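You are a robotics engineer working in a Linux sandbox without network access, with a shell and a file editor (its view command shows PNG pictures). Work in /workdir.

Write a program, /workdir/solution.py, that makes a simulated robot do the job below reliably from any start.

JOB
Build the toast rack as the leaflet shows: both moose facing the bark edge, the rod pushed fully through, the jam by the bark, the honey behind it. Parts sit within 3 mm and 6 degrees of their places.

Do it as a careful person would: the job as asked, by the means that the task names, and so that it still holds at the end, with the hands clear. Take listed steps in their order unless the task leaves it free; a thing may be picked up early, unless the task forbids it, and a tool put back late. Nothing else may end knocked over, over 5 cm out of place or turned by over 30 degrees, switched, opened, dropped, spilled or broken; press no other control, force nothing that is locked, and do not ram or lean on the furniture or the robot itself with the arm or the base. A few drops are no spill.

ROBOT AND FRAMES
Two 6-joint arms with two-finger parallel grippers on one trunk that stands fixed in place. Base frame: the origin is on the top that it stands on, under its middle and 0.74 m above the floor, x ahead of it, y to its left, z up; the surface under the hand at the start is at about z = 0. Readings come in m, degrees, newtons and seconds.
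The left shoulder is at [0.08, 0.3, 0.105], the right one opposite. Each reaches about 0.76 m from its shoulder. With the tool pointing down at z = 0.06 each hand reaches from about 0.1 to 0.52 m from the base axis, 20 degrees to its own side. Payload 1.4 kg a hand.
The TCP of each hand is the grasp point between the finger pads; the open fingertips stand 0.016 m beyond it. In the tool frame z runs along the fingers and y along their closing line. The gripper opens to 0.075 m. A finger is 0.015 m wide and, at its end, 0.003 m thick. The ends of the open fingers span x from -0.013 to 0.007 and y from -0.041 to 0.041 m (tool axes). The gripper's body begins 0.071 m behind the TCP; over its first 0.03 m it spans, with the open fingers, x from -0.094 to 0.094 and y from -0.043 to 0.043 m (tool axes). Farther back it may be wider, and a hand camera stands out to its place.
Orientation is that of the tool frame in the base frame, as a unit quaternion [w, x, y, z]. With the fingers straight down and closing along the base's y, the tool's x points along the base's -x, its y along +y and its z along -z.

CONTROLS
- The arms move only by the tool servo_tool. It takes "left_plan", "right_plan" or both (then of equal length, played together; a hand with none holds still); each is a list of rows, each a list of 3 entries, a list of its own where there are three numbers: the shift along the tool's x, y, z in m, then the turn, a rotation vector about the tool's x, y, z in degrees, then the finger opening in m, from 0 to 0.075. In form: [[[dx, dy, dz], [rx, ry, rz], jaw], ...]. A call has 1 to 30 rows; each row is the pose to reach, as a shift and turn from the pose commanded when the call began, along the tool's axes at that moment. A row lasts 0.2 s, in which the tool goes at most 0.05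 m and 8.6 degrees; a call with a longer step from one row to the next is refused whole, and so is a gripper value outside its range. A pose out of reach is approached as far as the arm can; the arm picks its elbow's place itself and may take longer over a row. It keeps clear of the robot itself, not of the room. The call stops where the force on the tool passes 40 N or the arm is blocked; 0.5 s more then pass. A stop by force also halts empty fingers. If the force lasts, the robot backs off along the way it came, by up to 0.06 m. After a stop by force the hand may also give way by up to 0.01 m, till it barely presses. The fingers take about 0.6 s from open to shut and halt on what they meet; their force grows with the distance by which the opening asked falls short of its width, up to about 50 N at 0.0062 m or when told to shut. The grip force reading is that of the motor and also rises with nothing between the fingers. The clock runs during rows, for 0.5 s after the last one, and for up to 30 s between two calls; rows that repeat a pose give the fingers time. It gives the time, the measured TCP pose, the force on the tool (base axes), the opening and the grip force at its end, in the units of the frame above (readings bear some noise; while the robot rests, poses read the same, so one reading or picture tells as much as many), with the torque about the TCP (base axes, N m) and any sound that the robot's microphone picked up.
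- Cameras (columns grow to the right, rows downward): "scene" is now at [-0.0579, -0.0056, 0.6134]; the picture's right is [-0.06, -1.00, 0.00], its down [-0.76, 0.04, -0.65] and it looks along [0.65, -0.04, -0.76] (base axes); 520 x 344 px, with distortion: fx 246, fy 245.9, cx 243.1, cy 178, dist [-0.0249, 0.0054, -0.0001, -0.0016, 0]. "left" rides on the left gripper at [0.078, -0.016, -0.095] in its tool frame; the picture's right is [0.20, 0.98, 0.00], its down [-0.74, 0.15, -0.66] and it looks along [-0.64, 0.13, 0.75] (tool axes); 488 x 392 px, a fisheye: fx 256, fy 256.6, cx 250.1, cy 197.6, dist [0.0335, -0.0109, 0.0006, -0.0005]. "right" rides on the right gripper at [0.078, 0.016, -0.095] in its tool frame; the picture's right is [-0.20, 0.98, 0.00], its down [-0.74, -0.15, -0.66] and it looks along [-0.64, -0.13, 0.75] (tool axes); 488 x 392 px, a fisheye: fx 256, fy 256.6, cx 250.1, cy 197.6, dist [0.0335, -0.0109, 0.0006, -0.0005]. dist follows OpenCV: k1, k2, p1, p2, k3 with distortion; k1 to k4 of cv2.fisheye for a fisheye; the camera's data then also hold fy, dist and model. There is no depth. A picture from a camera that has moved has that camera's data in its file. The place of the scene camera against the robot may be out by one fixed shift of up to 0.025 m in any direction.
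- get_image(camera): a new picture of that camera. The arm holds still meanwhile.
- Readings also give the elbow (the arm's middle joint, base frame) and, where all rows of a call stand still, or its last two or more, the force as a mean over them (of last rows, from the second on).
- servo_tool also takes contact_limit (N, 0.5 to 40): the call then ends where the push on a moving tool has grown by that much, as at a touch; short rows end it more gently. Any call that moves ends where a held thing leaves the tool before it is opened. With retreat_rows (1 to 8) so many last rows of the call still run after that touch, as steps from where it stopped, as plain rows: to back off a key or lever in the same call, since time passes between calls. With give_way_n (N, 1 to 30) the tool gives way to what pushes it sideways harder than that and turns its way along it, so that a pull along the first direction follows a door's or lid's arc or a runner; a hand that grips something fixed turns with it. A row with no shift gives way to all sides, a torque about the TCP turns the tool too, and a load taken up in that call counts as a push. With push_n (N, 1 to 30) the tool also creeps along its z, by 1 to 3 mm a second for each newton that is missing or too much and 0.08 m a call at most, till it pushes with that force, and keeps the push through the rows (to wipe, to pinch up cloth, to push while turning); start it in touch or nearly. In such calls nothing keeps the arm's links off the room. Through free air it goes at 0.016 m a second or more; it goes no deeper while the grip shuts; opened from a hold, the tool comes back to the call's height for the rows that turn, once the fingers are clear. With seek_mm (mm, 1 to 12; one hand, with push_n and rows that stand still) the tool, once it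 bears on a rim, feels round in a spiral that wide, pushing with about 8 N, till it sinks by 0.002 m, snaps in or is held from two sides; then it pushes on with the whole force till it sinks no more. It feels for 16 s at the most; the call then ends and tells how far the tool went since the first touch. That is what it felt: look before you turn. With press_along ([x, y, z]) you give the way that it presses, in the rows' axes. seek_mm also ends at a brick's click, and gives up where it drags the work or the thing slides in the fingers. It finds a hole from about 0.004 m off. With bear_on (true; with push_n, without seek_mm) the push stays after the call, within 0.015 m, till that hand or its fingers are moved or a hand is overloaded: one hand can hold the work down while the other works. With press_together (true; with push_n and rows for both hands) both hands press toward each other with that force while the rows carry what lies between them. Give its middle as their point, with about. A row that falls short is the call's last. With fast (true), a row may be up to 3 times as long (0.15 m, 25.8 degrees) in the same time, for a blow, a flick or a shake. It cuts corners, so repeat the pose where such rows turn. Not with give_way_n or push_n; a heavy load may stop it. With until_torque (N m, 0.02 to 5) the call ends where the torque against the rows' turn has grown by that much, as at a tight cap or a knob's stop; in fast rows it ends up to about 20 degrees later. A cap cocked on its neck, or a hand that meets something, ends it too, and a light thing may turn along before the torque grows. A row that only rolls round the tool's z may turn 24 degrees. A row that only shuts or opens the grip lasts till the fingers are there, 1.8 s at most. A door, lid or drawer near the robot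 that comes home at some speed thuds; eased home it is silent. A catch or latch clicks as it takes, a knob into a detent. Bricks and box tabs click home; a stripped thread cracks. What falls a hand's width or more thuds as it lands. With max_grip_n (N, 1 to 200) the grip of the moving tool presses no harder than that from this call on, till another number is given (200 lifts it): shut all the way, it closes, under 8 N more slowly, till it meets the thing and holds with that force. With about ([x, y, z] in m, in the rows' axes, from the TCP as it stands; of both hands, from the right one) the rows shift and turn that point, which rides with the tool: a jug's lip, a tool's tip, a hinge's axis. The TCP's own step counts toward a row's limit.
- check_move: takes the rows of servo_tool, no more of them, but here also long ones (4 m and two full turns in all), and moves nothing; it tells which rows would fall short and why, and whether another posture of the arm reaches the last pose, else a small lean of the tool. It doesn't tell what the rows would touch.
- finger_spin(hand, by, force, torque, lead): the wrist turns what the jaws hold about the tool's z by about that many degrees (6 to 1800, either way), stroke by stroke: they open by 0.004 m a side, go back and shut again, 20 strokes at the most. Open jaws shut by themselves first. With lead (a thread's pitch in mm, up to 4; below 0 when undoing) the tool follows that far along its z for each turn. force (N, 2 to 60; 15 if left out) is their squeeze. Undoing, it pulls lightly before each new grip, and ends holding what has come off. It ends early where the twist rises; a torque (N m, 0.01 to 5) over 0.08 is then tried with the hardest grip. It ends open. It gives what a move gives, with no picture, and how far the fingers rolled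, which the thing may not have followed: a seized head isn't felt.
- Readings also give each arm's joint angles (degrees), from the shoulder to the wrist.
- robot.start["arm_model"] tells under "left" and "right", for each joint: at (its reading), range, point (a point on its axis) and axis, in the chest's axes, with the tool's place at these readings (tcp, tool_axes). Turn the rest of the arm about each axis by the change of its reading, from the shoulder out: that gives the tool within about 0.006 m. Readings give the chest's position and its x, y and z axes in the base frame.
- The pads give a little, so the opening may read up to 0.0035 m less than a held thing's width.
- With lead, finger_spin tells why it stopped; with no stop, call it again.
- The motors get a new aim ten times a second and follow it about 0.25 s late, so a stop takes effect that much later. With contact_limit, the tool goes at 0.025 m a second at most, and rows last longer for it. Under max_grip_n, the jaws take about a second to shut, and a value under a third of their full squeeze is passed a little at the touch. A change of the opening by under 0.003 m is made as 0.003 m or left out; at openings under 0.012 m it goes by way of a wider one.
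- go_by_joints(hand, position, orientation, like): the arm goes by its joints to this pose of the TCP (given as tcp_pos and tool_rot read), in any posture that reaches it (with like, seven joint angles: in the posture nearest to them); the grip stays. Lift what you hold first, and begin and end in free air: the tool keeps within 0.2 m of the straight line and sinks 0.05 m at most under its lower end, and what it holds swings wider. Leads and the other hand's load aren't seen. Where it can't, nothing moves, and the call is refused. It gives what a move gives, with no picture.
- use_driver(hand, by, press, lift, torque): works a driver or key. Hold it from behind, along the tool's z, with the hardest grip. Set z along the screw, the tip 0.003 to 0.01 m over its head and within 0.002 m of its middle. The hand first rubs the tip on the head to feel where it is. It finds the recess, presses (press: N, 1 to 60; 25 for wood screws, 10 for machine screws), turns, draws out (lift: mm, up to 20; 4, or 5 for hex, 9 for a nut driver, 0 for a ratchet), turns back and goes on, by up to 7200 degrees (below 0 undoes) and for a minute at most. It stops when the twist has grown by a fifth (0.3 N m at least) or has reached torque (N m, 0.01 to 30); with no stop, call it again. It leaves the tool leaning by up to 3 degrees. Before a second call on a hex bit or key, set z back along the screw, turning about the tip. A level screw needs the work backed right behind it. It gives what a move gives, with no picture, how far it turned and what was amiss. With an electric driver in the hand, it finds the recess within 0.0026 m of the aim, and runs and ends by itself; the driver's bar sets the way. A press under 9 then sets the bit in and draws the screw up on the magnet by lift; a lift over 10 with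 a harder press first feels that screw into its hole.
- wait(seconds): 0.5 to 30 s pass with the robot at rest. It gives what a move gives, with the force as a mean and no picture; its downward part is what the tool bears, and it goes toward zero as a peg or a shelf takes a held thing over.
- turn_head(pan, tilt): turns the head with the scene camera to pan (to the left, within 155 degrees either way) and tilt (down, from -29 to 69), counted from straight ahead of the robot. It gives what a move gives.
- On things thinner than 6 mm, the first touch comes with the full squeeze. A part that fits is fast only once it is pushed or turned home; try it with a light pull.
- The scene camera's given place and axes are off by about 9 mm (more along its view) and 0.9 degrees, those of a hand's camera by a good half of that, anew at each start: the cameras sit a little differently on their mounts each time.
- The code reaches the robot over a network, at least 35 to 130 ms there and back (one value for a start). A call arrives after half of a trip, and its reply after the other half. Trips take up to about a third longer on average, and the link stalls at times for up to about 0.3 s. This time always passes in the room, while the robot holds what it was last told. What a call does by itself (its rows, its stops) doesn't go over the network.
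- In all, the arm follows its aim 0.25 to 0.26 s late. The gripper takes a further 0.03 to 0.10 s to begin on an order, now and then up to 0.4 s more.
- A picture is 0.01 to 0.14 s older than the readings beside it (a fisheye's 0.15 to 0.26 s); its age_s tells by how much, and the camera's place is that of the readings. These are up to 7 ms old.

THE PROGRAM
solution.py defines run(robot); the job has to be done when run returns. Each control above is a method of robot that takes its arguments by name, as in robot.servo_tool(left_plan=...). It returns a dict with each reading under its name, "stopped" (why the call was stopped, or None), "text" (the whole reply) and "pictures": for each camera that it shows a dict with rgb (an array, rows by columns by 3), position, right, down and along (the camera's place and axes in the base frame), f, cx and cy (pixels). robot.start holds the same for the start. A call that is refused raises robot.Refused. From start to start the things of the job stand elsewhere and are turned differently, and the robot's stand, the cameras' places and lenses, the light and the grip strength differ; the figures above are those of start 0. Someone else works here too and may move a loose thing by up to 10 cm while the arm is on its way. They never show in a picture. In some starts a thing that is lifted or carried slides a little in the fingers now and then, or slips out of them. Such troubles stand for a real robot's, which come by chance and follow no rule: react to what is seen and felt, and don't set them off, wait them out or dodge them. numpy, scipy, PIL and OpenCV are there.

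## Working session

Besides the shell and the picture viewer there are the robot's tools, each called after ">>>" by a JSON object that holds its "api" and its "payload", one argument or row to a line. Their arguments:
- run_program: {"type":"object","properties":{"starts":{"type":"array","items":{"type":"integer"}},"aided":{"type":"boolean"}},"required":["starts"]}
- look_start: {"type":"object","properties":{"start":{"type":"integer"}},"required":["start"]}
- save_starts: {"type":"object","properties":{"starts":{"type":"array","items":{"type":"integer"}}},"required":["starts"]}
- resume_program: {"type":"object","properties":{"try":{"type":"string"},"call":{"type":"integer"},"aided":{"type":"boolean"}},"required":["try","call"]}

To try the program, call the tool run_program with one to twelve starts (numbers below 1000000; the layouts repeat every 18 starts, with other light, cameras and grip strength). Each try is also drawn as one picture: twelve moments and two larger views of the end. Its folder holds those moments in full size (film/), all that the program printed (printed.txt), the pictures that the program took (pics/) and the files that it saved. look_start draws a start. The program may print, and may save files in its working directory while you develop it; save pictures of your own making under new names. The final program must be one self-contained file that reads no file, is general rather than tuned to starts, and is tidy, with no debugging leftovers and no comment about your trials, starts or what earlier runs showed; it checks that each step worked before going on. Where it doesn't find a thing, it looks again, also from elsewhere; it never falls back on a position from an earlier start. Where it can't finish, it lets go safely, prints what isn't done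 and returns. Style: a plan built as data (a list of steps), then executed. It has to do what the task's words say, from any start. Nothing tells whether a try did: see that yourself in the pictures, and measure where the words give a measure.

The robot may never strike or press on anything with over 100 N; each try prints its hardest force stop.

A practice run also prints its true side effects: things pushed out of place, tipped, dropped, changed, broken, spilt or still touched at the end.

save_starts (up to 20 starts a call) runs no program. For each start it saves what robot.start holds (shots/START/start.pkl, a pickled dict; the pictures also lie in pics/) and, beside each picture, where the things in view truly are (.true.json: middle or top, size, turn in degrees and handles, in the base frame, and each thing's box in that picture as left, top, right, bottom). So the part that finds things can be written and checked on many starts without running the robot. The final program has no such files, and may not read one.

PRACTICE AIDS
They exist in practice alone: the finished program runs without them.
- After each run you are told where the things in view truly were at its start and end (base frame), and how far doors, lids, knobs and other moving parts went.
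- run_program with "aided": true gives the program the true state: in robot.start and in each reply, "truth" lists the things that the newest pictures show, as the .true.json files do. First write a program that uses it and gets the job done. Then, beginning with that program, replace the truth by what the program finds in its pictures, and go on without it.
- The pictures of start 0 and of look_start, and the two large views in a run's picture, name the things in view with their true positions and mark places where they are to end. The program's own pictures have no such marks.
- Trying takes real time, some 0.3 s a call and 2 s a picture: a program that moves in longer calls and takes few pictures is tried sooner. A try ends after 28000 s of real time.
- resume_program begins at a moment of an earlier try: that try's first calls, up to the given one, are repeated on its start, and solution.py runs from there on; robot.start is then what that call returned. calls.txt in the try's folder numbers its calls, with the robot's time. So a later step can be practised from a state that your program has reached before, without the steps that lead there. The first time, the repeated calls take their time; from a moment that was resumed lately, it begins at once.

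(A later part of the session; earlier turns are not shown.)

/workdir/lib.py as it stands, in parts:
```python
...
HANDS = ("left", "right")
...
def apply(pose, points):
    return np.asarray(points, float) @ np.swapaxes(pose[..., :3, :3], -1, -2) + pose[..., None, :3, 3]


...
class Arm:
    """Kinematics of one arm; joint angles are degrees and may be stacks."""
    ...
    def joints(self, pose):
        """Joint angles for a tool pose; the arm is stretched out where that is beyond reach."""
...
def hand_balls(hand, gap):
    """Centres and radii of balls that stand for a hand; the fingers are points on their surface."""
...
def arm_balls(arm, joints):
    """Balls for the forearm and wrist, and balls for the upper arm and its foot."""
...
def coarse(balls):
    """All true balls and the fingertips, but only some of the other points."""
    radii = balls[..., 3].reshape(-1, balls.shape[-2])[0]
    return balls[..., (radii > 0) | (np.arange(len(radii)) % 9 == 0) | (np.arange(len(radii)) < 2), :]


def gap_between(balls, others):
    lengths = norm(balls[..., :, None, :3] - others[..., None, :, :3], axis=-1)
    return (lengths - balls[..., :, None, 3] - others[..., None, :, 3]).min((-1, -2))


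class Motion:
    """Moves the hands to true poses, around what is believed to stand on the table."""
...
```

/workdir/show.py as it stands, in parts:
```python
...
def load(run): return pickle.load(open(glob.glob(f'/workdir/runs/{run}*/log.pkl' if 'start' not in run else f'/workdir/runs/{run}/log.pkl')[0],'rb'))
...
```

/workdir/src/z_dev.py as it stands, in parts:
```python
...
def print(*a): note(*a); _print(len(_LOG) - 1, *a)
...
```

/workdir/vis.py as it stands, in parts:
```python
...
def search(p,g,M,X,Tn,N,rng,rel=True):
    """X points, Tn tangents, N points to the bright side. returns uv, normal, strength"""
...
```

>>> {"api": "run_program", "payload": {
  "starts": [100],
  "aided": true
}}

```text
start 100: the program ran to its end; ended at 17 s after 59 calls; force stops 0; side effects: none; picture: runs/034_start100/film.png
truly, at the start (base frame, m): slotted maple block middle [0.343, 0.008, 0.017], turned -72.0 degrees; moose end panel middle [0.357, 0.348, 0.065], turned -91.0 degrees; small fir divider middle [0.353, -0.216, 0.058], turned -88.0 degrees; medium fir divider middle [0.438, -0.213, 0.068], turned -88.0 degrees; tall fir divider middle [0.439, 0.23, 0.078], turned -91.0 degrees; medium fir divider middle [0.442, -0.329, 0.068], turned -88.0 degrees; small fir divider middle [0.358, -0.332, 0.058], turned -88.0 degrees; moose end panel middle [0.354, 0.232, 0.065], turned -91.0 degrees; brass tie rod middle [0.256, -0.278, 0.027], turned -88.0 degrees; mini jam jar middle [0.157, 0.266, 0.025], turned -161.0 degrees; mini honey jar middle [0.273, 0.407, 0.035], turned -129.0 degrees; fir parts board middle [0.35, -0.274, 0.014], turned -88.0 degrees; moose parts board middle [0.351, 0.291, 0.013], turned -91.0 degrees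; leaflet middle [0.599, 0.009, 0.133], turned -88.0 degrees; cracker pack middle [0.28, -0.637, 0.011], turned -88.0 degrees; marshmallow pack middle [0.18, -0.653, 0.012], turned -94.0 degrees
truly, at the end (base frame, m): slotted maple block middle [0.343, 0.008, 0.017], turned -72.0 degrees; moose end panel middle [0.357, 0.348, 0.065], turned -91.0 degrees; small fir divider middle [0.353, -0.216, 0.058], turned -88.0 degrees; medium fir divider middle [0.438, -0.213, 0.068], turned -88.0 degrees; tall fir divider middle [0.439, 0.23, 0.078], turned -91.0 degrees; medium fir divider middle [0.442, -0.329, 0.068], turned -88.0 degrees; small fir divider middle [0.358, -0.332, 0.058], turned -88.0 degrees; moose end panel middle [0.354, 0.232, 0.065], turned -91.0 degrees; brass tie rod middle [0.256, -0.278, 0.027], turned -88.0 degrees; mini jam jar middle [0.157, 0.266, 0.025], turned -161.0 degrees; mini honey jar middle [0.273, 0.407, 0.035], turned -129.0 degrees; moose parts board middle [0.351, 0.291, 0.013], turned -91.0 degrees; fir parts board middle [0.35, -0.274, 0.014], turned -88.0 degrees; leaflet middle [0.599, 0.009, 0.133], turned -88.0 degrees
every row is in reach
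cpu 0 calls 60 time 10
```

```bash
cd /workdir; ls; wc src/*.py; cat build.sh
```

```text
blk0.pkl
blockfit.py
build.sh
cal0.py
calfit0.py
calfit1.py
calfit2.py
calg.py
calls.py
cols.py
cpl.py
e0.py
e1.py
e2.py
e3.py
e4.py
e40.py
e41.py
e42.py
e43.py
e44.py
e45.py
e46.py
e47.py
e48.py
e5.py
explib.py
fake.py
falls0.pkl
falls1.pkl
feas.py
fing.pkl
fing.py
flats.pkl
gam.py
hard.pkl
held.pkl
held.py
heldjars.pkl
jars.pkl
jartest.py
kin.py
lag.py
lag2.py
lib.py
lo.py
looses.pkl
moved.py
pics
r10.pkl
r10b.pkl
ra.pkl
rb.pkl
rect.py
rect2.py
refit.py
replay.py
replay2.py
rest.pkl
rods.pkl
runs
settle.out
settle.py
shapefit.py
sheet.py
shots
show.py
solution.py
src
src_old
start0
t1.py
t10.out
t10.py
t10a.txt
t10b.out
t10b.txt
t10c.out
t10d.out
t10e.out
t10f.out
t11.py
t12.py
t13.py
t14.py
t15.py
t16.py
t17.py
t18.py
t19.py
t2.py
t20.py
t21.py
t22.py
t23.py
t24.py
t25.py
t26.py
t27.py
t28.py
t29.py
t3.py
t30.py
t31.py
t32.py
t33.py
t34.py
t35.py
t35a.txt
t35b.txt
t36.py
t37.py
t38.py
t39.py
t4.py
t40.py
t5.py
t6.py
t7.py
t8.py
t8a.out
t8a.txt
t8b.out
t8b.txt
t9.py
tones.py
up.py
v
vis.py
x0.py
x1.py
x2.py
x3.py
x4.py
x5.py
x6.py
   318   1810  14322 src/a_kit.py
   110    830   5921 src/b_arm.py
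   154    993   8889 src/c_see.py
   170    950   8478 src/d_belief.py
   207   1705  13288 src/e_find.py
   252   1569  13934 src/f_move.py
   317   1882  16790 src/g_look.py
   303   1934  16675 src/h_hold.py
   211   1591  12669 src/i_grips.py
   176    939   9460 src/j_build.py
    46    245   2100 src/k_run.py
    97    770   6236 src/z_dev.py
  2361  15218 128762 total
#!/bin/bash
# usage: build.sh [dev [xN.py [checkpoint]]|final]   -> lib.py (all modules) and solution.py
cd /workdir
cat src/[a-y]_*.py > lib.py
if [ "$1" = dev ]; then cat lib.py src/z_dev.py $2 > solution.py
  if [ -n "$3" ]; then python -c "
import base64,zlib,sys;print('import base64 as _b\n_CP=_z.decompress(_b.b64decode(%r))'%base64.b64encode(zlib.compress(open('$3','rb').read())))" >> solution.py; fi
elif [ "$1" = final ]; then grep -v '^ *note(' lib.py > solution.py; fi
```

```bash
cd /workdir; cat src/f_move.py
```

```text
# ---------------------------------------------------------------- moving

def hand_balls(hand, gap):
    """Centres and radii of balls that stand for a hand; the fingers are points on their surface."""
    elbow, knee, tip, pad, heel, far = FINGER
    lines = [[FINGER_ROOT[1], elbow, knee, tip, (-9, 2.6, 15), (-26, 7.4, -12), (-50, 24.5, -53), FINGER_ROOT[3]],
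             [FINGER_ROOT[0], (7, 1, -12), pad, heel, far, FINGER_ROOT[2]],
             [(-1, 2.6, 15), (-4, 7.4, -12), (-12, 24.5, -53)], [(-15, 7.4, -12), (-31, 24.5, -53)]]
    finger = np.concatenate([[tip, pad, heel]] + [along(line, 7.0, closed=False)[0] for line in lines]) + (0, gap / 2, 0)
    balls = [(*point * (1, side, 1), 0) for point in finger for side in (1, -1)]
    balls += [(x, y, -85, 19) for x in (-7, -31, -55, -79) for y in (-36, -12, 12, 36)]
    balls += [(-44, 0, z, 32) for z in (-120, -145, -170)]
    side = 1 if hand == "right" else -1
    balls += [(96, 19 * side, -116, 25)] + [(x, 0.15 * (x + 44) * side, -127, 9) for x in (0, 20, 40, 60)]
    return np.array(balls)


def arm_balls(arm, joints):
    """Balls for the forearm and wrist, and balls for the upper arm and its foot."""
    links = arm.links(joints)
    foot, shoulder, elbow, wrist, knuckle = (link[..., :3, 3] for link in links[:5])

    def chain(a, b, count, radius):
        centres = np.moveaxis(np.linspace(a, b, count), 0, -2)
        return np.concatenate([centres, np.full(centres.shape[:-1] + (1,), radius)], -1)
    return (np.concatenate([chain(elbow, wrist, 8, 38), chain(wrist, knuckle, 3, 42)], -2),
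            np.concatenate([chain(foot, shoulder, 4, 48), chain(shoulder, elbow, 8, 38)], -2))


def other_hand(hand):
    return HANDS[1 - HANDS.index(hand)]


def coarse(balls):
    """All true balls and the fingertips, but only some of the other points."""
    radii = balls[..., 3].reshape(-1, balls.shape[-2])[0]
    return balls[..., (radii > 0) | (np.arange(len(radii)) % 9 == 0) | (np.arange(len(radii)) < 2), :]


def gap_between(balls, others):
    lengths = norm(balls[..., :, None, :3] - others[..., None, :, :3], axis=-1)
    return (lengths - balls[..., :, None, 3] - others[..., None, :, 3]).min((-1, -2))


class Motion:
    """Moves the hands to true poses, around what is believed to stand on the table."""

    HEAD_POST = np.array([(-20 - z / 15, 0, z, 45) for z in range(0, 600, 40)])

    def __init__(self, robot):
        self.robot = robot
        self.arms = {hand: Arm(robot.start, hand) for hand in HANDS}
        self.belief = Belief(self.arms)
        self.asked = {hand: OPEN for hand in HANDS}
        self.held = {hand: None for hand in HANDS}
        self.parked = {hand: False for hand in HANDS}
        self.gap, self.mount, self.last_seen, self.stroke = {}, {}, {}, []
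        self.missing, self.fence = {"block", *PACKING, *JARS}, None
        self.rng = np.random.default_rng(0)
        self.read(robot.start)
        for hand in HANDS:
            self.mount[hand] = inv(self.arms[hand].pose(self.belief.joints[hand])) @ camera_pose(robot.start["pictures"][hand])
            self.belief.put(hand + " camera", hand, self.mount[hand], spread((3.5, 3.5, 6), 0.4))

    @property
    def floor(self):
        """The height that the hands stay above while the places of some things are not known."""
        heights = [170 if name not in PARTS else PARTS[name].corners[:, 2].max() + 50 if PARTS[name] in LINE_UP else 90 for name in self.missing]
        return max(heights, default=0.0)

    def lose(self, name):
        self.missing.add(name)
        self.last_seen[name] = self.belief.middle(name)
        self.belief.forget(name)

    def read(self, reply):
        self.reply, self.joints, self.moved = reply, {}, True
        for hand in HANDS:
            pose = frame(Rotation.from_quat(np.roll(reply[hand + "_tool_rot"], -1)).as_matrix(),
                         np.array(reply[hand + "_tcp_pos"]) * 1000)
            self.joints[hand], self.gap[hand] = self.arms[hand].joints(pose), reply[hand + "_finger_gap"] * 1000
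        self.present()
        for hand, name in self.held.items():
            if name and self.gap[hand] < 2.5:
                self.held[hand] = None
                if self.belief.things[name].parent == hand:
                    self.lose(name)
                raise Trouble(f"the {name} slipped out of the {hand} hand")

    def present(self):
        """Brings the belief back to the newest readings."""
        for hand in HANDS:
            self.belief.note_joints(hand, self.joints[hand])

    def picture(self, hand):
        data = self.robot.get_image(camera=hand)["pictures"][hand]
        self.joints[hand] = self.arms[hand].joints(camera_pose(data) @ inv(self.mount[hand]))
        self.present()
        return Picture(data, hand, self.joints, self.gap)

    def leeway(self, hand, joints):
        """Degrees that the motors have left at true joint angles."""
        return self.arms[hand].leeway(joints - self.belief.joint_error(hand, joints))

    def short_of_fence(self, points):
        """How far points are inside a fence that leans back like the leaflet, comes nearer where other work stands, and runs along the wall."""
        if self.fence is None:
            return np.inf
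        x = self.fence[0] - np.clip(self.fence[1] - points[..., 1] - 340, 0, 120)
        return np.minimum((x + points[..., 2] * 0.6 - points[..., 0]) * 0.85, self.fence[1] + 600 - points[..., 1])

    def distances(self, hand, joints, gap=None, but=(), stances=None, floor=0.0, berth=10.0):
        """How far arm, hand and load are at each of the joint angles: from things, floor, fence, the other arm's stances, and itself."""
        arm, held, other = self.arms[hand], self.held[hand], other_hand(hand)
        local = hand_balls(hand, self.gap[hand] if gap is None else gap)
        if held and held not in but:
            load = self.belief.things[held]
            local = np.r_[local, np.insert(apply(load.local, load.shape.cloud), 3, 0, 1)]
        centres = apply(arm.pose(joints), local[:, :3])
        tool = np.concatenate([centres, np.broadcast_to(local[:, 3:], centres.shape[:-1] + (1,))], -1)
        fore, upper = arm_balls(arm, joints)
        balls = np.concatenate([tool, fore], -2)
        heights = balls[..., 2] - balls[..., 3]
        room = heights.copy()
        for _, shape, back in self.belief.solids(but=[held, *but]):
            points = apply(back, balls[..., :3])
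            near = (np.abs(points - shape.middle) - np.ptp(shape.corners, axis=0) / 2).max(-1) < balls[..., 3] + 30
            room[near] = np.minimum(room[near], shape.distance(points[near]) - balls[near, 3])
        fixed, theirs = self.HEAD_POST, coarse(hand_balls(other, self.gap[other]))
        for stance in [self.belief.true_joints(other), *self.stroke] if stances is None else stances:
            placed = np.c_[apply(self.arms[other].pose(stance), theirs[:, :3]), theirs[:, 3]]
            fixed = np.concatenate([placed, *arm_balls(self.arms[other], stance), fixed])
        return np.minimum([room.min(-1), heights.min(-1) - floor, (self.short_of_fence(balls) - balls[..., 3]).min(-1),
                           gap_between(coarse(balls), fixed) - berth, gap_between(coarse(tool), upper)], 30.0)

    def clearance(self, *arguments, **options):
        return self.distances(*arguments, **options).min(0)

    def travelled(self, hand, joints):
        """Millimetres that the hand sweeps from each of the joint angles to the next."""
        return norm(np.diff(apply(self.arms[hand].pose(joints), [(0, 0, 60), (100, 0, -120), (-90, 0, -90)]), axis=0), axis=-1).max(-1)

    def route(self, hand, goal, berth):
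        """Joint angles from here to the goal that keep clear of everything, and the berth more of the other arm; or None."""
        arm, ends = self.arms[hand], np.array([self.belief.true_joints(hand), goal])
        places, rooms = arm.pose(ends)[:, :3, 3], self.distances(hand, ends, floor=self.floor, berth=berth)

        def clear(joints):
            away = norm(arm.pose(joints)[:, None, :3, 3] - places, axis=-1)
            needed = np.minimum((rooms[:, None] + 0.25 * away).min(-1), 16) - 1.5
            return (self.distances(hand, joints, floor=self.floor, berth=berth) >= needed).all(0)

        def leg(a, b):
            return np.linspace(a, b, int(self.travelled(hand, np.linspace(a, b, 5)).sum() / 9) + 2)

        if clear(leg(*ends)).all():
            return leg(*ends)
        for width in (1.0, 1.5, 2.0):
            nodes = [ends[0] + (ends[1] - ends[0]) * self.rng.random((150, 1))
                     + width * self.rng.normal((0, -10, -3, -12, 0, 0), (8, 9, 10, 14, 12, 15), (150, 6))]
            for pose in arm.pose(ends):
                sideways = self.rng.normal(0, 45, (50, 3)) + (0, 0, 45)
                sideways -= np.outer(sideways @ pose[:3, 1], pose[:3, 1])
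                nodes.append(arm.joints(frame(origin=sideways) @ pose @ turn("y", self.rng.normal(0, 10 * width, 50))))
            nodes = np.concatenate(nodes)
            nodes = nodes[self.leeway(hand, nodes) > 2]
            nodes = np.r_[ends, nodes[clear(nodes)]]
            costs = norm((nodes[:, None] - nodes) * (1.5, 1.5, 1.2, 0.8, 0.6, 0.4), axis=-1) ** 1.3 + 25
            legs = {}
            while len(legs) < 120:
                _, before = dijkstra(costs, indices=1, return_predecessors=True)
                order = [0]
                while order[-1] > 1 or len(order) == 1:
                    order.append(before[order[-1]])
                if order[-1] < 0:
                    break
                for pair in zip(order, order[1:]):
                    if pair not in legs:
                        legs[pair] = leg(*nodes[list(pair)])
                        if not clear(legs[pair]).all():
                            costs[pair] = costs[pair[::-1]] = np.inf
                            break
                else:
                    return np.concatenate([ends[:1]] + [legs[pair][1:] for pair in zip(order, order[1:])])
        return None

    def follow(self, hand, joints, **options):
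        """Plays true joint angles, one to a row; tells whether all of them were played."""
        arm, self.parked[hand] = self.arms[hand], False
        read = joints - self.belief.joint_error(hand, joints - self.belief.joint_error(hand, joints))
        poses, last = arm.pose(read), arm.pose(self.joints[hand])
        for first in range(0, len(poses), 30):
            twists = to_twist(inv(last) @ poses[first:first + 30])
            rows = [[list(twist[:3] / 1000), list(np.degrees(twist[3:])), self.asked[hand] / 1000] for twist in twists]
            self.read(self.robot.servo_tool(**{hand + "_plan": rows}, **options))
            last = poses[first:first + 30][-1]
            if self.reply["stopped"] or any("out of reach" in key for key in self.reply):
                return False
        return True

    def paced(self, hand, joints, speeds):
        """Spreads rows along a path for the given speeds in millimetres a second, easing in and out."""
        lengths = self.travelled(hand, joints)
        turns = np.degrees(norm(to_twist(inv(self.arms[hand].pose(joints[:-1])) @ self.arms[hand].pose(joints[1:]))[:, 3:], axis=1))
        clock = np.r_[0, np.cumsum(np.maximum(lengths / (0.2 * speeds), turns / 7) + 1e-6)]
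        count = int(clock[-1]) + 1
        ticks = np.r_[0.4, np.arange(1, count), count - 0.3, count] * clock[-1] / count
        return np.stack([np.interp(ticks, clock, column) for column in joints.T], -1)

    def slide(self, hand, *goals, speed=60.0, **options):
        """Goes straight from pose to pose; tells whether it got there without a stop."""
        arm, poses = self.arms[hand], [self.belief.pose(hand)]
        for goal in goals:
            start, twist = poses[-1], to_twist(inv(poses[-1]) @ goal)
            poses += list(start @ from_twist(np.linspace(0, 1, int(norm(twist / spread(8, 4))) + 2)[1:, None] * twist))
        joints = arm.joints(np.array(poses))
        if self.leeway(hand, joints[-1]) < -10:
            raise NoWay(f"the {hand} arm cannot reach that far")
        played = self.follow(hand, self.paced(hand, joints, speed), **options)
        if not played and not self.reply["stopped"] and norm((self.belief.pose(hand) - poses[-1])[:3, 3]) > 12:
            raise NoWay(f"the {hand} arm fell short")
        return played

    def travel(self, hand, goal, gap=None):
        """Goes to a pose by a clear route, slowly where things are near; the fingers narrow before it or widen after it."""
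        target = self.arms[hand].joints(goal)
        if gap is not None and gap < self.asked[hand]:
            self.set_gap(hand, gap)
        for berth in (60, 20, 90) if self.leeway(hand, target) > 0 else ():
            joints = self.route(hand, target, berth)
            if joints is None:
                continue
            speeds = np.clip(self.clearance(hand, joints[1:]) * 7, 50, 150 if self.held[hand] else 210)
            if self.follow(hand, self.paced(hand, joints, speeds)):
                if gap is not None and gap > self.asked[hand]:
                    self.set_gap(hand, gap)
                return
            if self.reply["stopped"]:
                raise Trouble(f"the {hand} hand met something on its way")
        raise NoWay(f"the {hand} hand found no clear way")

    def seek(self, hand, way, width):
        """Presses along a direction and feels round until what is held sinks in."""
        still = [[[0, 0, 0], [0, 0, 0], self.asked[hand] / 1000]] * 2
        press_along = list(way @ self.belief.pose(hand)[:3, :3])
        self.read(self.robot.servo_tool(**{hand + "_plan": still}, push_n=6, seek_mm=width, press_along=press_along))

    def set_gap(self, hand, gap, **options):
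        self.asked[hand] = gap
        self.read(self.robot.servo_tool(**{hand + "_plan": [[[0, 0, 0], [0, 0, 0], gap / 1000]] * 2}, **options))
```

```bash
cd /workdir; cat x6.py; python - <<'E'
import pickle
d=pickle.load(open('runs/034_start100/map.pkl','rb'))
print(len(d[0]), d[1], d[2])
for r in d[0][:6]:
    print(r[0],r[1],r[2], r[4][:600]); print()
E
```

```text
def experiment(robot):
    j=Builder(robot); j.missing=set()
    for h in HANDS: j.rise(h)
    j.stand_by('left'); j.travel('right',shift(260,-60,150)@turn('z',50)@DOWN); j.rest()
    here=j.arms['right'].pose(j.joints['right']); out=[]
    for y in (-190,-110,-30,50,130,200):
      for z in (20,70,130):
        for yaw in (0,90,-90):
            az=lambda x:np.degrees(np.arctan2(y+300,x-80))
            P=np.array([shift(x,y,z)@turn('z',az(150)+yaw)@turn('y',-10*(y>100)*(yaw==0))@DOWN for x in np.r_[260,250-8*np.arange(29)]])
            T=to_twist(inv(here)@P); r=robot.check_move(right_plan=[[list(t[:3]/1000),list(np.degrees(t[3:])),.05] for t in T])
            out.append((y,z,yaw,P,r['text']))
    _pk.dump((out,j.joints,j.gap),open('map.pkl','wb')); _print(out[7][4][:700])
54 {'left': array([-17.93797455, -16.52876688,  93.45438157,  77.77355411,
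        90.31027335,   0.39563489]), 'right': array([-50.38901513,  19.3090545 ,  76.25811348,  84.12215356,
        89.85273424,  -0.33405828])} {'left': 74.89999999999999, 'right': 74.89999999999999}
-190 20 0 right hand would fall short: row 11, 12, 13, 14, 15, 16, 17, 18, 19, 20, 21, 22, 23, 24, 25, 26, 27, 28, 29, 30 (row 11: the arm would meet the robot's body; short by 0.006 m and 0.0 degrees; no clear posture reaches the last pose from here)

-190 20 90 right hand would fall short: row 12, 13, 14, 15, 16, 17, 18, 19, 20, 21, 22, 23, 24, 25, 26, 27, 28, 29, 30 (row 12: the arm would meet the robot's body; short by 0.007 m and 0.0 degrees; no clear posture reaches the last pose from here; it does with the tool turned by [-15.0, -3.0, 0.0] degrees about the base axes)

-190 20 -90 right hand would fall short: row 16, 17, 18, 19, 20, 21, 22, 23, 24, 25, 26, 27, 28, 29, 30 (row 16: the arm would meet the robot's body; short by 0.004 m and 0.0 degrees; no clear posture reaches the last pose from here)

-190 70 0 right hand would fall short: row 16, 17, 18, 19, 20, 21, 22, 23, 24, 25, 26, 27, 28, 29, 30 (row 16: the arm would meet the robot's body; short by 0.011 m and 0.0 degrees; no clear posture reaches the last pose from here; it does with the tool turned by [-8.0, -13.0, 0.0] degrees about the base axes)

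-190 70 90 right hand would fall short: row 17, 18, 19, 20, 21, 22, 23, 24, 25, 26, 27, 28, 29, 30 (row 17: the arm would meet the robot's body; short by 0.005 m and 0.0 degrees; another posture of the arm reaches the last pose)

-190 70 -90 right hand would fall short: row 17, 18, 19, 20, 21, 22, 23, 24, 25, 26, 27, 28, 29, 30 (row 17: the arm would meet the robot's body; short by 0.004 m and 0.0 degrees; no clear posture reaches the last pose from here)
```

```bash
cd /workdir; cat src/b_arm.py; python - <<'E'
import pickle,re
d=pickle.load(open('runs/034_start100/map.pkl','rb'))
for r in d[0]:
    m=re.search(r'\(row (\d+): ([^;]*);',r[4])
    if m:
        k=int(m.group(1))-1
        print(r[0],r[1],r[2],'x',r[3][k][0,3],m.group(2))
    else: print(r[:3],r[4][:100])
E
```

```text
# ---------------------------------------------------------------- arms and hands

# One finger, with y counted outward from its pad: elbow, knee, tip outside, tip inside, heel, far edge.
FINGER = np.array([(6.9, 24.5, -52.9), (6.9, 7.4, -12.0), (6.8, 2.6, 15.4), (5.7, 0.3, 16.1), (-7.9, -0.4, 11.5),
                   (-53.6, 2.6, -38.9)])
FINGER_ROOT = np.array([(7, 5.5, -66), (7, 25.5, -66), (-70, 5.5, -71), (-66, 25.5, -71)])
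OPEN = 75.0


class Fingers:
    """The outline of a hand's fingers as its own camera sees them."""

    convex = True

    def __init__(self, gap):
        self.gap = gap

    def outline(self, eye):
        parts = []
        for side in (1, -1):
            corners = (FINGER + (0, self.gap / 2, 0)) * (1, side, 1)
            for k, outward in enumerate([(0, side, 0), (0, side, 0), (0, 0, 1), (0, -side, 0), (0, -side, 0)]):
                if k < 3 or self.gap / 2 - eye[1] * side > 6:
                    points, directions = along(corners[k:k + 2], 3.0, closed=False)
                    keep = slice(1, -1) if len(points) > 2 else slice(None)
                    parts += [(p, d, outward, DARK) for p, d in zip(points[keep], directions[keep])]
        return Outline(*map(np.array, zip(*parts)))


def hand_parts(gap):
    """The corners of the convex pieces of a hand: fingers and body, and last its wrist and camera."""
    tip = np.r_[FINGER[1:5], [(-30, 1, -12), (-26, 7.4, -12)]]
    wedge = np.r_[FINGER[[0, 1, 5]], tip[-2:], [(7, 1, -12), (-50, 24.5, -53)], FINGER_ROOT]
    fingers = [(piece + (0, gap / 2, 0)) * (1, side, 1) for piece in (tip, wedge) for side in (1, -1)]
    body = np.array([(x, y, z) for x in (10, -94) for y in (-48, 48) for z in (-66, -101)])
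    wrist = np.array([(x, y, z) for x in (-10, -80) for y in (-40, 40) for z in (-100, -260)])
    camera = np.array([(x, y, z) for x in (70, 122) for y in (-42, 42) for z in (-92, -140)])
    return fingers + [body, wrist, camera]


class Arm:
    """Kinematics of one arm; joint angles are degrees and may be stacks."""

    def __init__(self, start, hand):
        model = start["arm_model"][hand]
        moving = [k for k, axis in enumerate(model["axis"]) if any(axis)]
        at = np.array(model["at"])[moving]
        self.low, self.high = np.array(model["range"])[moving].T + np.outer((1, -1), (0, 0, 0, 2.5, 1, 0))
        points = (np.array(model["point"] + [model["tcp"]])[moving + [-1]] + start["chest position"]) * 1000
        axes = np.array(model["axis"])[moving]
        self.base = points[0] * (1, 1, 0)
        plane = apply(turn("z", -at[0] * axes[0, 2]), points - self.base)
        self.shoulder = plane[1] * (1, 0, 1)
        upper, fore = np.diff(plane[1:4], axis=0)
        self.upper, self.fore = norm(upper), norm(fore)
        self.crook = np.degrees(np.arctan2(fore[0], fore[2])) - at[1] - at[2]
        wrist = points[4] + axes[4] * ((points[5] - points[4]) @ axes[4])
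        self.drop = norm(wrist - points[3])
        self.tool = np.array(model["tool_axes"]) @ (points[6] - wrist) * (1, 0, 1)

    def links(self, q):
        """The frames at the six joints, and the tool."""
        q = np.moveaxis(np.asarray(q, float), -1, 0)
        steps = [shift(*self.base) @ turn("z", -q[0]), shift(*self.shoulder) @ turn("y", q[1]),
                 shift(z=self.upper) @ turn("y", q[2] + self.crook),
                 shift(z=self.fore) @ turn("y", q[3] - self.crook - 180),
                 shift(z=-self.drop) @ turn("x", q[4] - 90), turn("z", q[5]), DOWN @ shift(*self.tool)]
        frames = steps[:1]
        for step in steps[1:]:
            frames.append(frames[-1] @ step)
        return frames

    def pose(self, q):
        return self.links(q)[-1]

    def jacobian(self, q):
        """Twist of the tool, in base axes, for each degree of each joint."""
        axes = [(0, 0, -1), (0, 1, 0), (0, 1, 0), (0, 1, 0), (1, 0, 0), (0, 0, 1)]
        return np.radians([adjoint(link)[:, 3:] @ axis for link, axis in zip(self.links(q), axes)]).T

    def joints(self, pose):
        """Joint angles for a tool pose; the arm is stretched out where that is beyond reach."""
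        wrist = pose[..., :3, 3] - pose[..., :3, :3] @ self.tool - self.base
        swing = np.degrees(np.arctan2(wrist[..., 1], wrist[..., 0]))
        r = turn("z", -swing) @ pose @ DOWN
        pitch = np.arctan2(r[..., 0, 2], r[..., 2, 2])
        lean = np.degrees(np.arcsin(np.clip(-r[..., 1, 2], -1, 1)))
        roll = np.degrees(np.arctan2(r[..., 1, 0], r[..., 1, 1]))
        out = np.hypot(wrist[..., 0], wrist[..., 1]) + self.drop * np.sin(pitch) - self.shoulder[0]
        up = wrist[..., 2] + self.drop * np.cos(pitch) - self.shoulder[2]
        bend = np.arccos(np.clip((out ** 2 + up ** 2 - self.upper ** 2 - self.fore ** 2) / (2 * self.upper * self.fore), -1, 1))
        lift = np.degrees(np.arctan2(out, up) - np.arctan2(self.fore * np.sin(bend), self.upper + self.fore * np.cos(bend)))
        elbow = np.degrees(bend) - self.crook
        return np.stack([-swing, lift, elbow, np.degrees(pitch) + 180 - lift - elbow, lean + 90, roll], -1)

    def leeway(self, q):
        """Degrees that are left to the nearest joint stop or to the stretched arm."""
        room = np.minimum(q - self.low, self.high - q).min(-1)
        return np.minimum(room, 0.6 * (q[..., 2] + self.crook - 22))

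    def error_terms(self, q):
        """Shapes that the difference between true and read joint angles takes: zero, gearing and sag."""
        links = self.links(q)
        weight = apply(links[5], [(0, 0, -40)])[..., 0, :]
        sag = [np.cross(weight - link[..., :3, 3], (0, 0, -1))[..., None, :] @ link[..., :3, axis, None]
               for link, axis in zip(links, (2, 1, 1, 1, 0, 2))]
        sag = np.stack(sag, -1)[..., 0, 0, :] / (1, 300, 250, 100, 100, 1)
        return np.stack([np.ones_like(sag), (q - np.array([0, 15, 100, 55, 90, 0])) / 60, sag - (0, 1, 1, 0, 0, 0)], -2)

-190 20 0 x 178.0 the arm would meet the robot's body
-190 20 90 x 170.0 the arm would meet the robot's body
-190 20 -90 x 138.0 the arm would meet the robot's body
-190 70 0 x 138.0 the arm would meet the robot's body
-190 70 90 x 130.0 the arm would meet the robot's body
-190 70 -90 x 130.0 the arm would meet the robot's body
(-190, 130, 0) every row is in reach
(-190, 130, 90) every row is in reach
-190 130 -90 x 98.0 joint 4 at its end (1 is at the shoulder)
-110 20 0 x 58.0 the arm would meet the robot's body
-110 20 90 x 90.0 the arm would meet the robot's body
(-110, 20, -90) every row is in reach
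-110 70 0 x 34.0 the arm would meet the robot's body
-110 70 90 x 50.0 the arm would meet the robot's body
(-110, 70, -90) every row is in reach
(-110, 130, 0) every row is in reach
-110 130 90 x 34.0 the arm would meet the robot's body
(-110, 130, -90) every row is in reach
-30 20 0 x 98.0 the arm would meet the robot's body
-30 20 90 x 122.0 the arm would meet the robot's body
-30 20 -90 x 98.0 the arm would meet the robot's body
-30 70 0 x 74.0 the arm would meet the robot's body
-30 70 90 x 90.0 the arm would meet the robot's body
-30 70 -90 x 82.0 the arm would meet the robot's body
-30 130 0 x 42.0 the arm would meet the robot's body
-30 130 90 x 66.0 the arm would meet the robot's body
-30 130 -90 x 58.0 the arm would meet the robot's body
50 20 0 x 58.0 the arm would meet the robot's body
50 20 90 x 130.0 the arm would meet the robot's body
50 20 -90 x 66.0 the arm would meet the robot's body
(50, 70, 0) every row is in reach
50 70 90 x 106.0 the arm would meet the robot's body
50 70 -90 x 42.0 the arm would meet the robot's body
50 130 0 x 260.0 joint 4 at its end (1 is at the shoulder)
50 130 90 x 82.0 the arm would meet the robot's body
(50, 130, -90) every row is in reach
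130 20 0 x 42.0 the arm would meet the robot's body
130 20 90 x 122.0 the arm would meet the robot's body
(130, 20, -90) every row is in reach
130 70 0 x 26.0 the arm would meet the robot's body
(130, 70, 90) every row is in reach
(130, 70, -90) every row is in reach
130 130 0 x 260.0 joint 4 at its end (1 is at the shoulder)
130 130 90 x 260.0 joint 4 at its end (1 is at the shoulder)
130 130 -90 x 260.0 joint 4 at its end (1 is at the shoulder)
200 20 0 x 260.0 joint 4 at its end (1 is at the shoulder)
200 20 90 x 260.0 joint 4 at its end (1 is at the shoulder)
200 20 -90 x 260.0 joint 4 at its end (1 is at the shoulder)
200 70 0 x 260.0 joint 4 at its end (1 is at the shoulder)
200 70 90 x 260.0 joint 4 at its end (1 is at the shoulder)
200 70 -90 x 260.0 joint 4 at its end (1 is at the shoulder)
200 130 0 x 260.0 joint 4 at its end (1 is at the shoulder)
200 130 90 x 260.0 joint 4 at its end (1 is at the shoulder)
200 130 -90 x 260.0 joint 4 at its end (1 is at the shoulder)
```

```bash
cd /workdir; ./build.sh; cat > t41.py <<'E'
from lib import *
import pickle,re
d=pickle.load(open('runs/034_start100/map.pkl','rb'))
st=pickle.load(open('shots/0/start.pkl','rb'))
arms={h:Arm(st,h) for h in HANDS}
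print(arms['left'].base,arms['left'].shoulder)
arm=arms['right']; loc=hand_balls('right',50)
for r in d[0]:
    m=re.search(r'\(row (\d+): ([^;]*);',r[4])
    if m and 'body' in m.group(2): k=int(m.group(1))-1; tag='HIT'
    elif not m: k=29; tag='free'
    else: continue
    P=r[3][k]; q=arm.joints(P)
    tool=np.c_[apply(P,loc[:,:3]),loc[:,3]]
    fore,upper=arm_balls(arm,q)
    own=gap_between(coarse(tool),upper[:4]); ownu=gap_between(coarse(tool),upper[4:])
    post=gap_between(coarse(np.r_[tool,fore]),Motion.HEAD_POST)
    lf=gap_between(coarse(np.r_[tool,fore]),arm_balls(arms['left'],d[1]['left'])[1][:4])
    low=tool[tool[:,2]-tool[:,3]<40]
    print(r[:3],tag,'x %.0f own foot %.0f upper %.0f post %.0f leftfoot %.0f  minx(low) %.0f'%(P[0,3],own,ownu,post,lf,(low[:,0]-low[:,3]).min() if len(low) else 999))
E
python t41.py
```

```text
[ 60.2 299.8   0. ] [ 20.00023218  -0.         104.9       ]
(-190, 20, 0) HIT x 178 own foot -19 upper -12 post 175 leftfoot 358  minx(low) 146
(-190, 20, 90) HIT x 170 own foot 29 upper 39 post 126 leftfoot 358  minx(low) 128
(-190, 20, -90) HIT x 138 own foot 13 upper 23 post 86 leftfoot 357  minx(low) 114
(-190, 70, 0) HIT x 138 own foot 11 upper -16 post 145 leftfoot 352  minx(low) 999
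(-190, 70, 90) HIT x 130 own foot 24 upper 34 post 99 leftfoot 359  minx(low) 999
(-190, 70, -90) HIT x 130 own foot 19 upper 29 post 84 leftfoot 363  minx(low) 999
(-190, 130, 0) free x 26 own foot 24 upper 34 post 63 leftfoot 360  minx(low) 999
(-190, 130, 90) free x 26 own foot 26 upper 21 post 55 leftfoot 382  minx(low) 999
(-110, 20, 0) HIT x 58 own foot 34 upper 41 post 20 leftfoot 263  minx(low) 24
(-110, 20, 90) HIT x 90 own foot 72 upper 82 post 12 leftfoot 290  minx(low) 50
(-110, 20, -90) free x 26 own foot 45 upper 55 post -2 leftfoot 318  minx(low) 8
(-110, 70, 0) HIT x 34 own foot 68 upper 60 post -1 leftfoot 270  minx(low) 999
(-110, 70, 90) HIT x 50 own foot 83 upper 91 post -11 leftfoot 303  minx(low) 999
(-110, 70, -90) free x 26 own foot 56 upper 66 post -5 leftfoot 322  minx(low) 999
(-110, 130, 0) free x 26 own foot 107 upper 74 post -4 leftfoot 285  minx(low) 999
(-110, 130, 90) HIT x 34 own foot 97 upper 94 post -13 leftfoot 320  minx(low) 999
(-110, 130, -90) free x 26 own foot 89 upper 88 post -7 leftfoot 335  minx(low) 999
(-30, 20, 0) HIT x 98 own foot 92 upper 87 post 31 leftfoot 183  minx(low) 64
(-30, 20, 90) HIT x 122 own foot 155 upper 163 post 11 leftfoot 215  minx(low) 83
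(-30, 20, -90) HIT x 98 own foot 148 upper 158 post -27 leftfoot 230  minx(low) 83
(-30, 70, 0) HIT x 74 own foot 111 upper 85 post 9 leftfoot 189  minx(low) 999
(-30, 70, 90) HIT x 90 own foot 156 upper 158 post -17 leftfoot 224  minx(low) 999
(-30, 70, -90) HIT x 82 own foot 150 upper 154 post -37 leftfoot 241  minx(low) 999
(-30, 130, 0) HIT x 42 own foot 150 upper 88 post -17 leftfoot 212  minx(low) 999
(-30, 130, 90) HIT x 66 own foot 170 upper 156 post -34 leftfoot 245  minx(low) 999
(-30, 130, -90) HIT x 58 own foot 163 upper 153 post -55 leftfoot 255  minx(low) 999
(50, 20, 0) HIT x 58 own foot 172 upper 134 post -5 leftfoot 109  minx(low) 23
(50, 20, 90) HIT x 130 own foot 234 upper 210 post 17 leftfoot 139  minx(low) 92
(50, 20, -90) HIT x 66 own foot 222 upper 206 post 19 leftfoot 155  minx(low) 53
(50, 70, 0) free x 26 own foot 190 upper 123 post -22 leftfoot 122  minx(low) 999
(50, 70, 90) HIT x 106 own foot 235 upper 203 post -4 leftfoot 149  minx(low) 999
(50, 70, -90) HIT x 42 own foot 221 upper 201 post 9 leftfoot 162  minx(low) 999
(50, 130, 90) HIT x 82 own foot 249 upper 187 post -18 leftfoot 170  minx(low) 999
(50, 130, -90) free x 26 own foot 235 upper 186 post -2 leftfoot 182  minx(low) 999
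(130, 20, 0) HIT x 42 own foot 232 upper 170 post -32 leftfoot 50  minx(low) 7
(130, 20, 90) HIT x 122 own foot 312 upper 204 post 29 leftfoot 64  minx(low) 85
(130, 20, -90) free x 26 own foot 297 upper 207 post 24 leftfoot 79  minx(low) 14
(130, 70, 0) HIT x 26 own foot 241 upper 146 post -41 leftfoot 68  minx(low) 999
(130, 70, 90) free x 26 own foot 315 upper 190 post -32 leftfoot 87  minx(low) 999
(130, 70, -90) free x 26 own foot 300 upper 195 post 27 leftfoot 88  minx(low) 999
```

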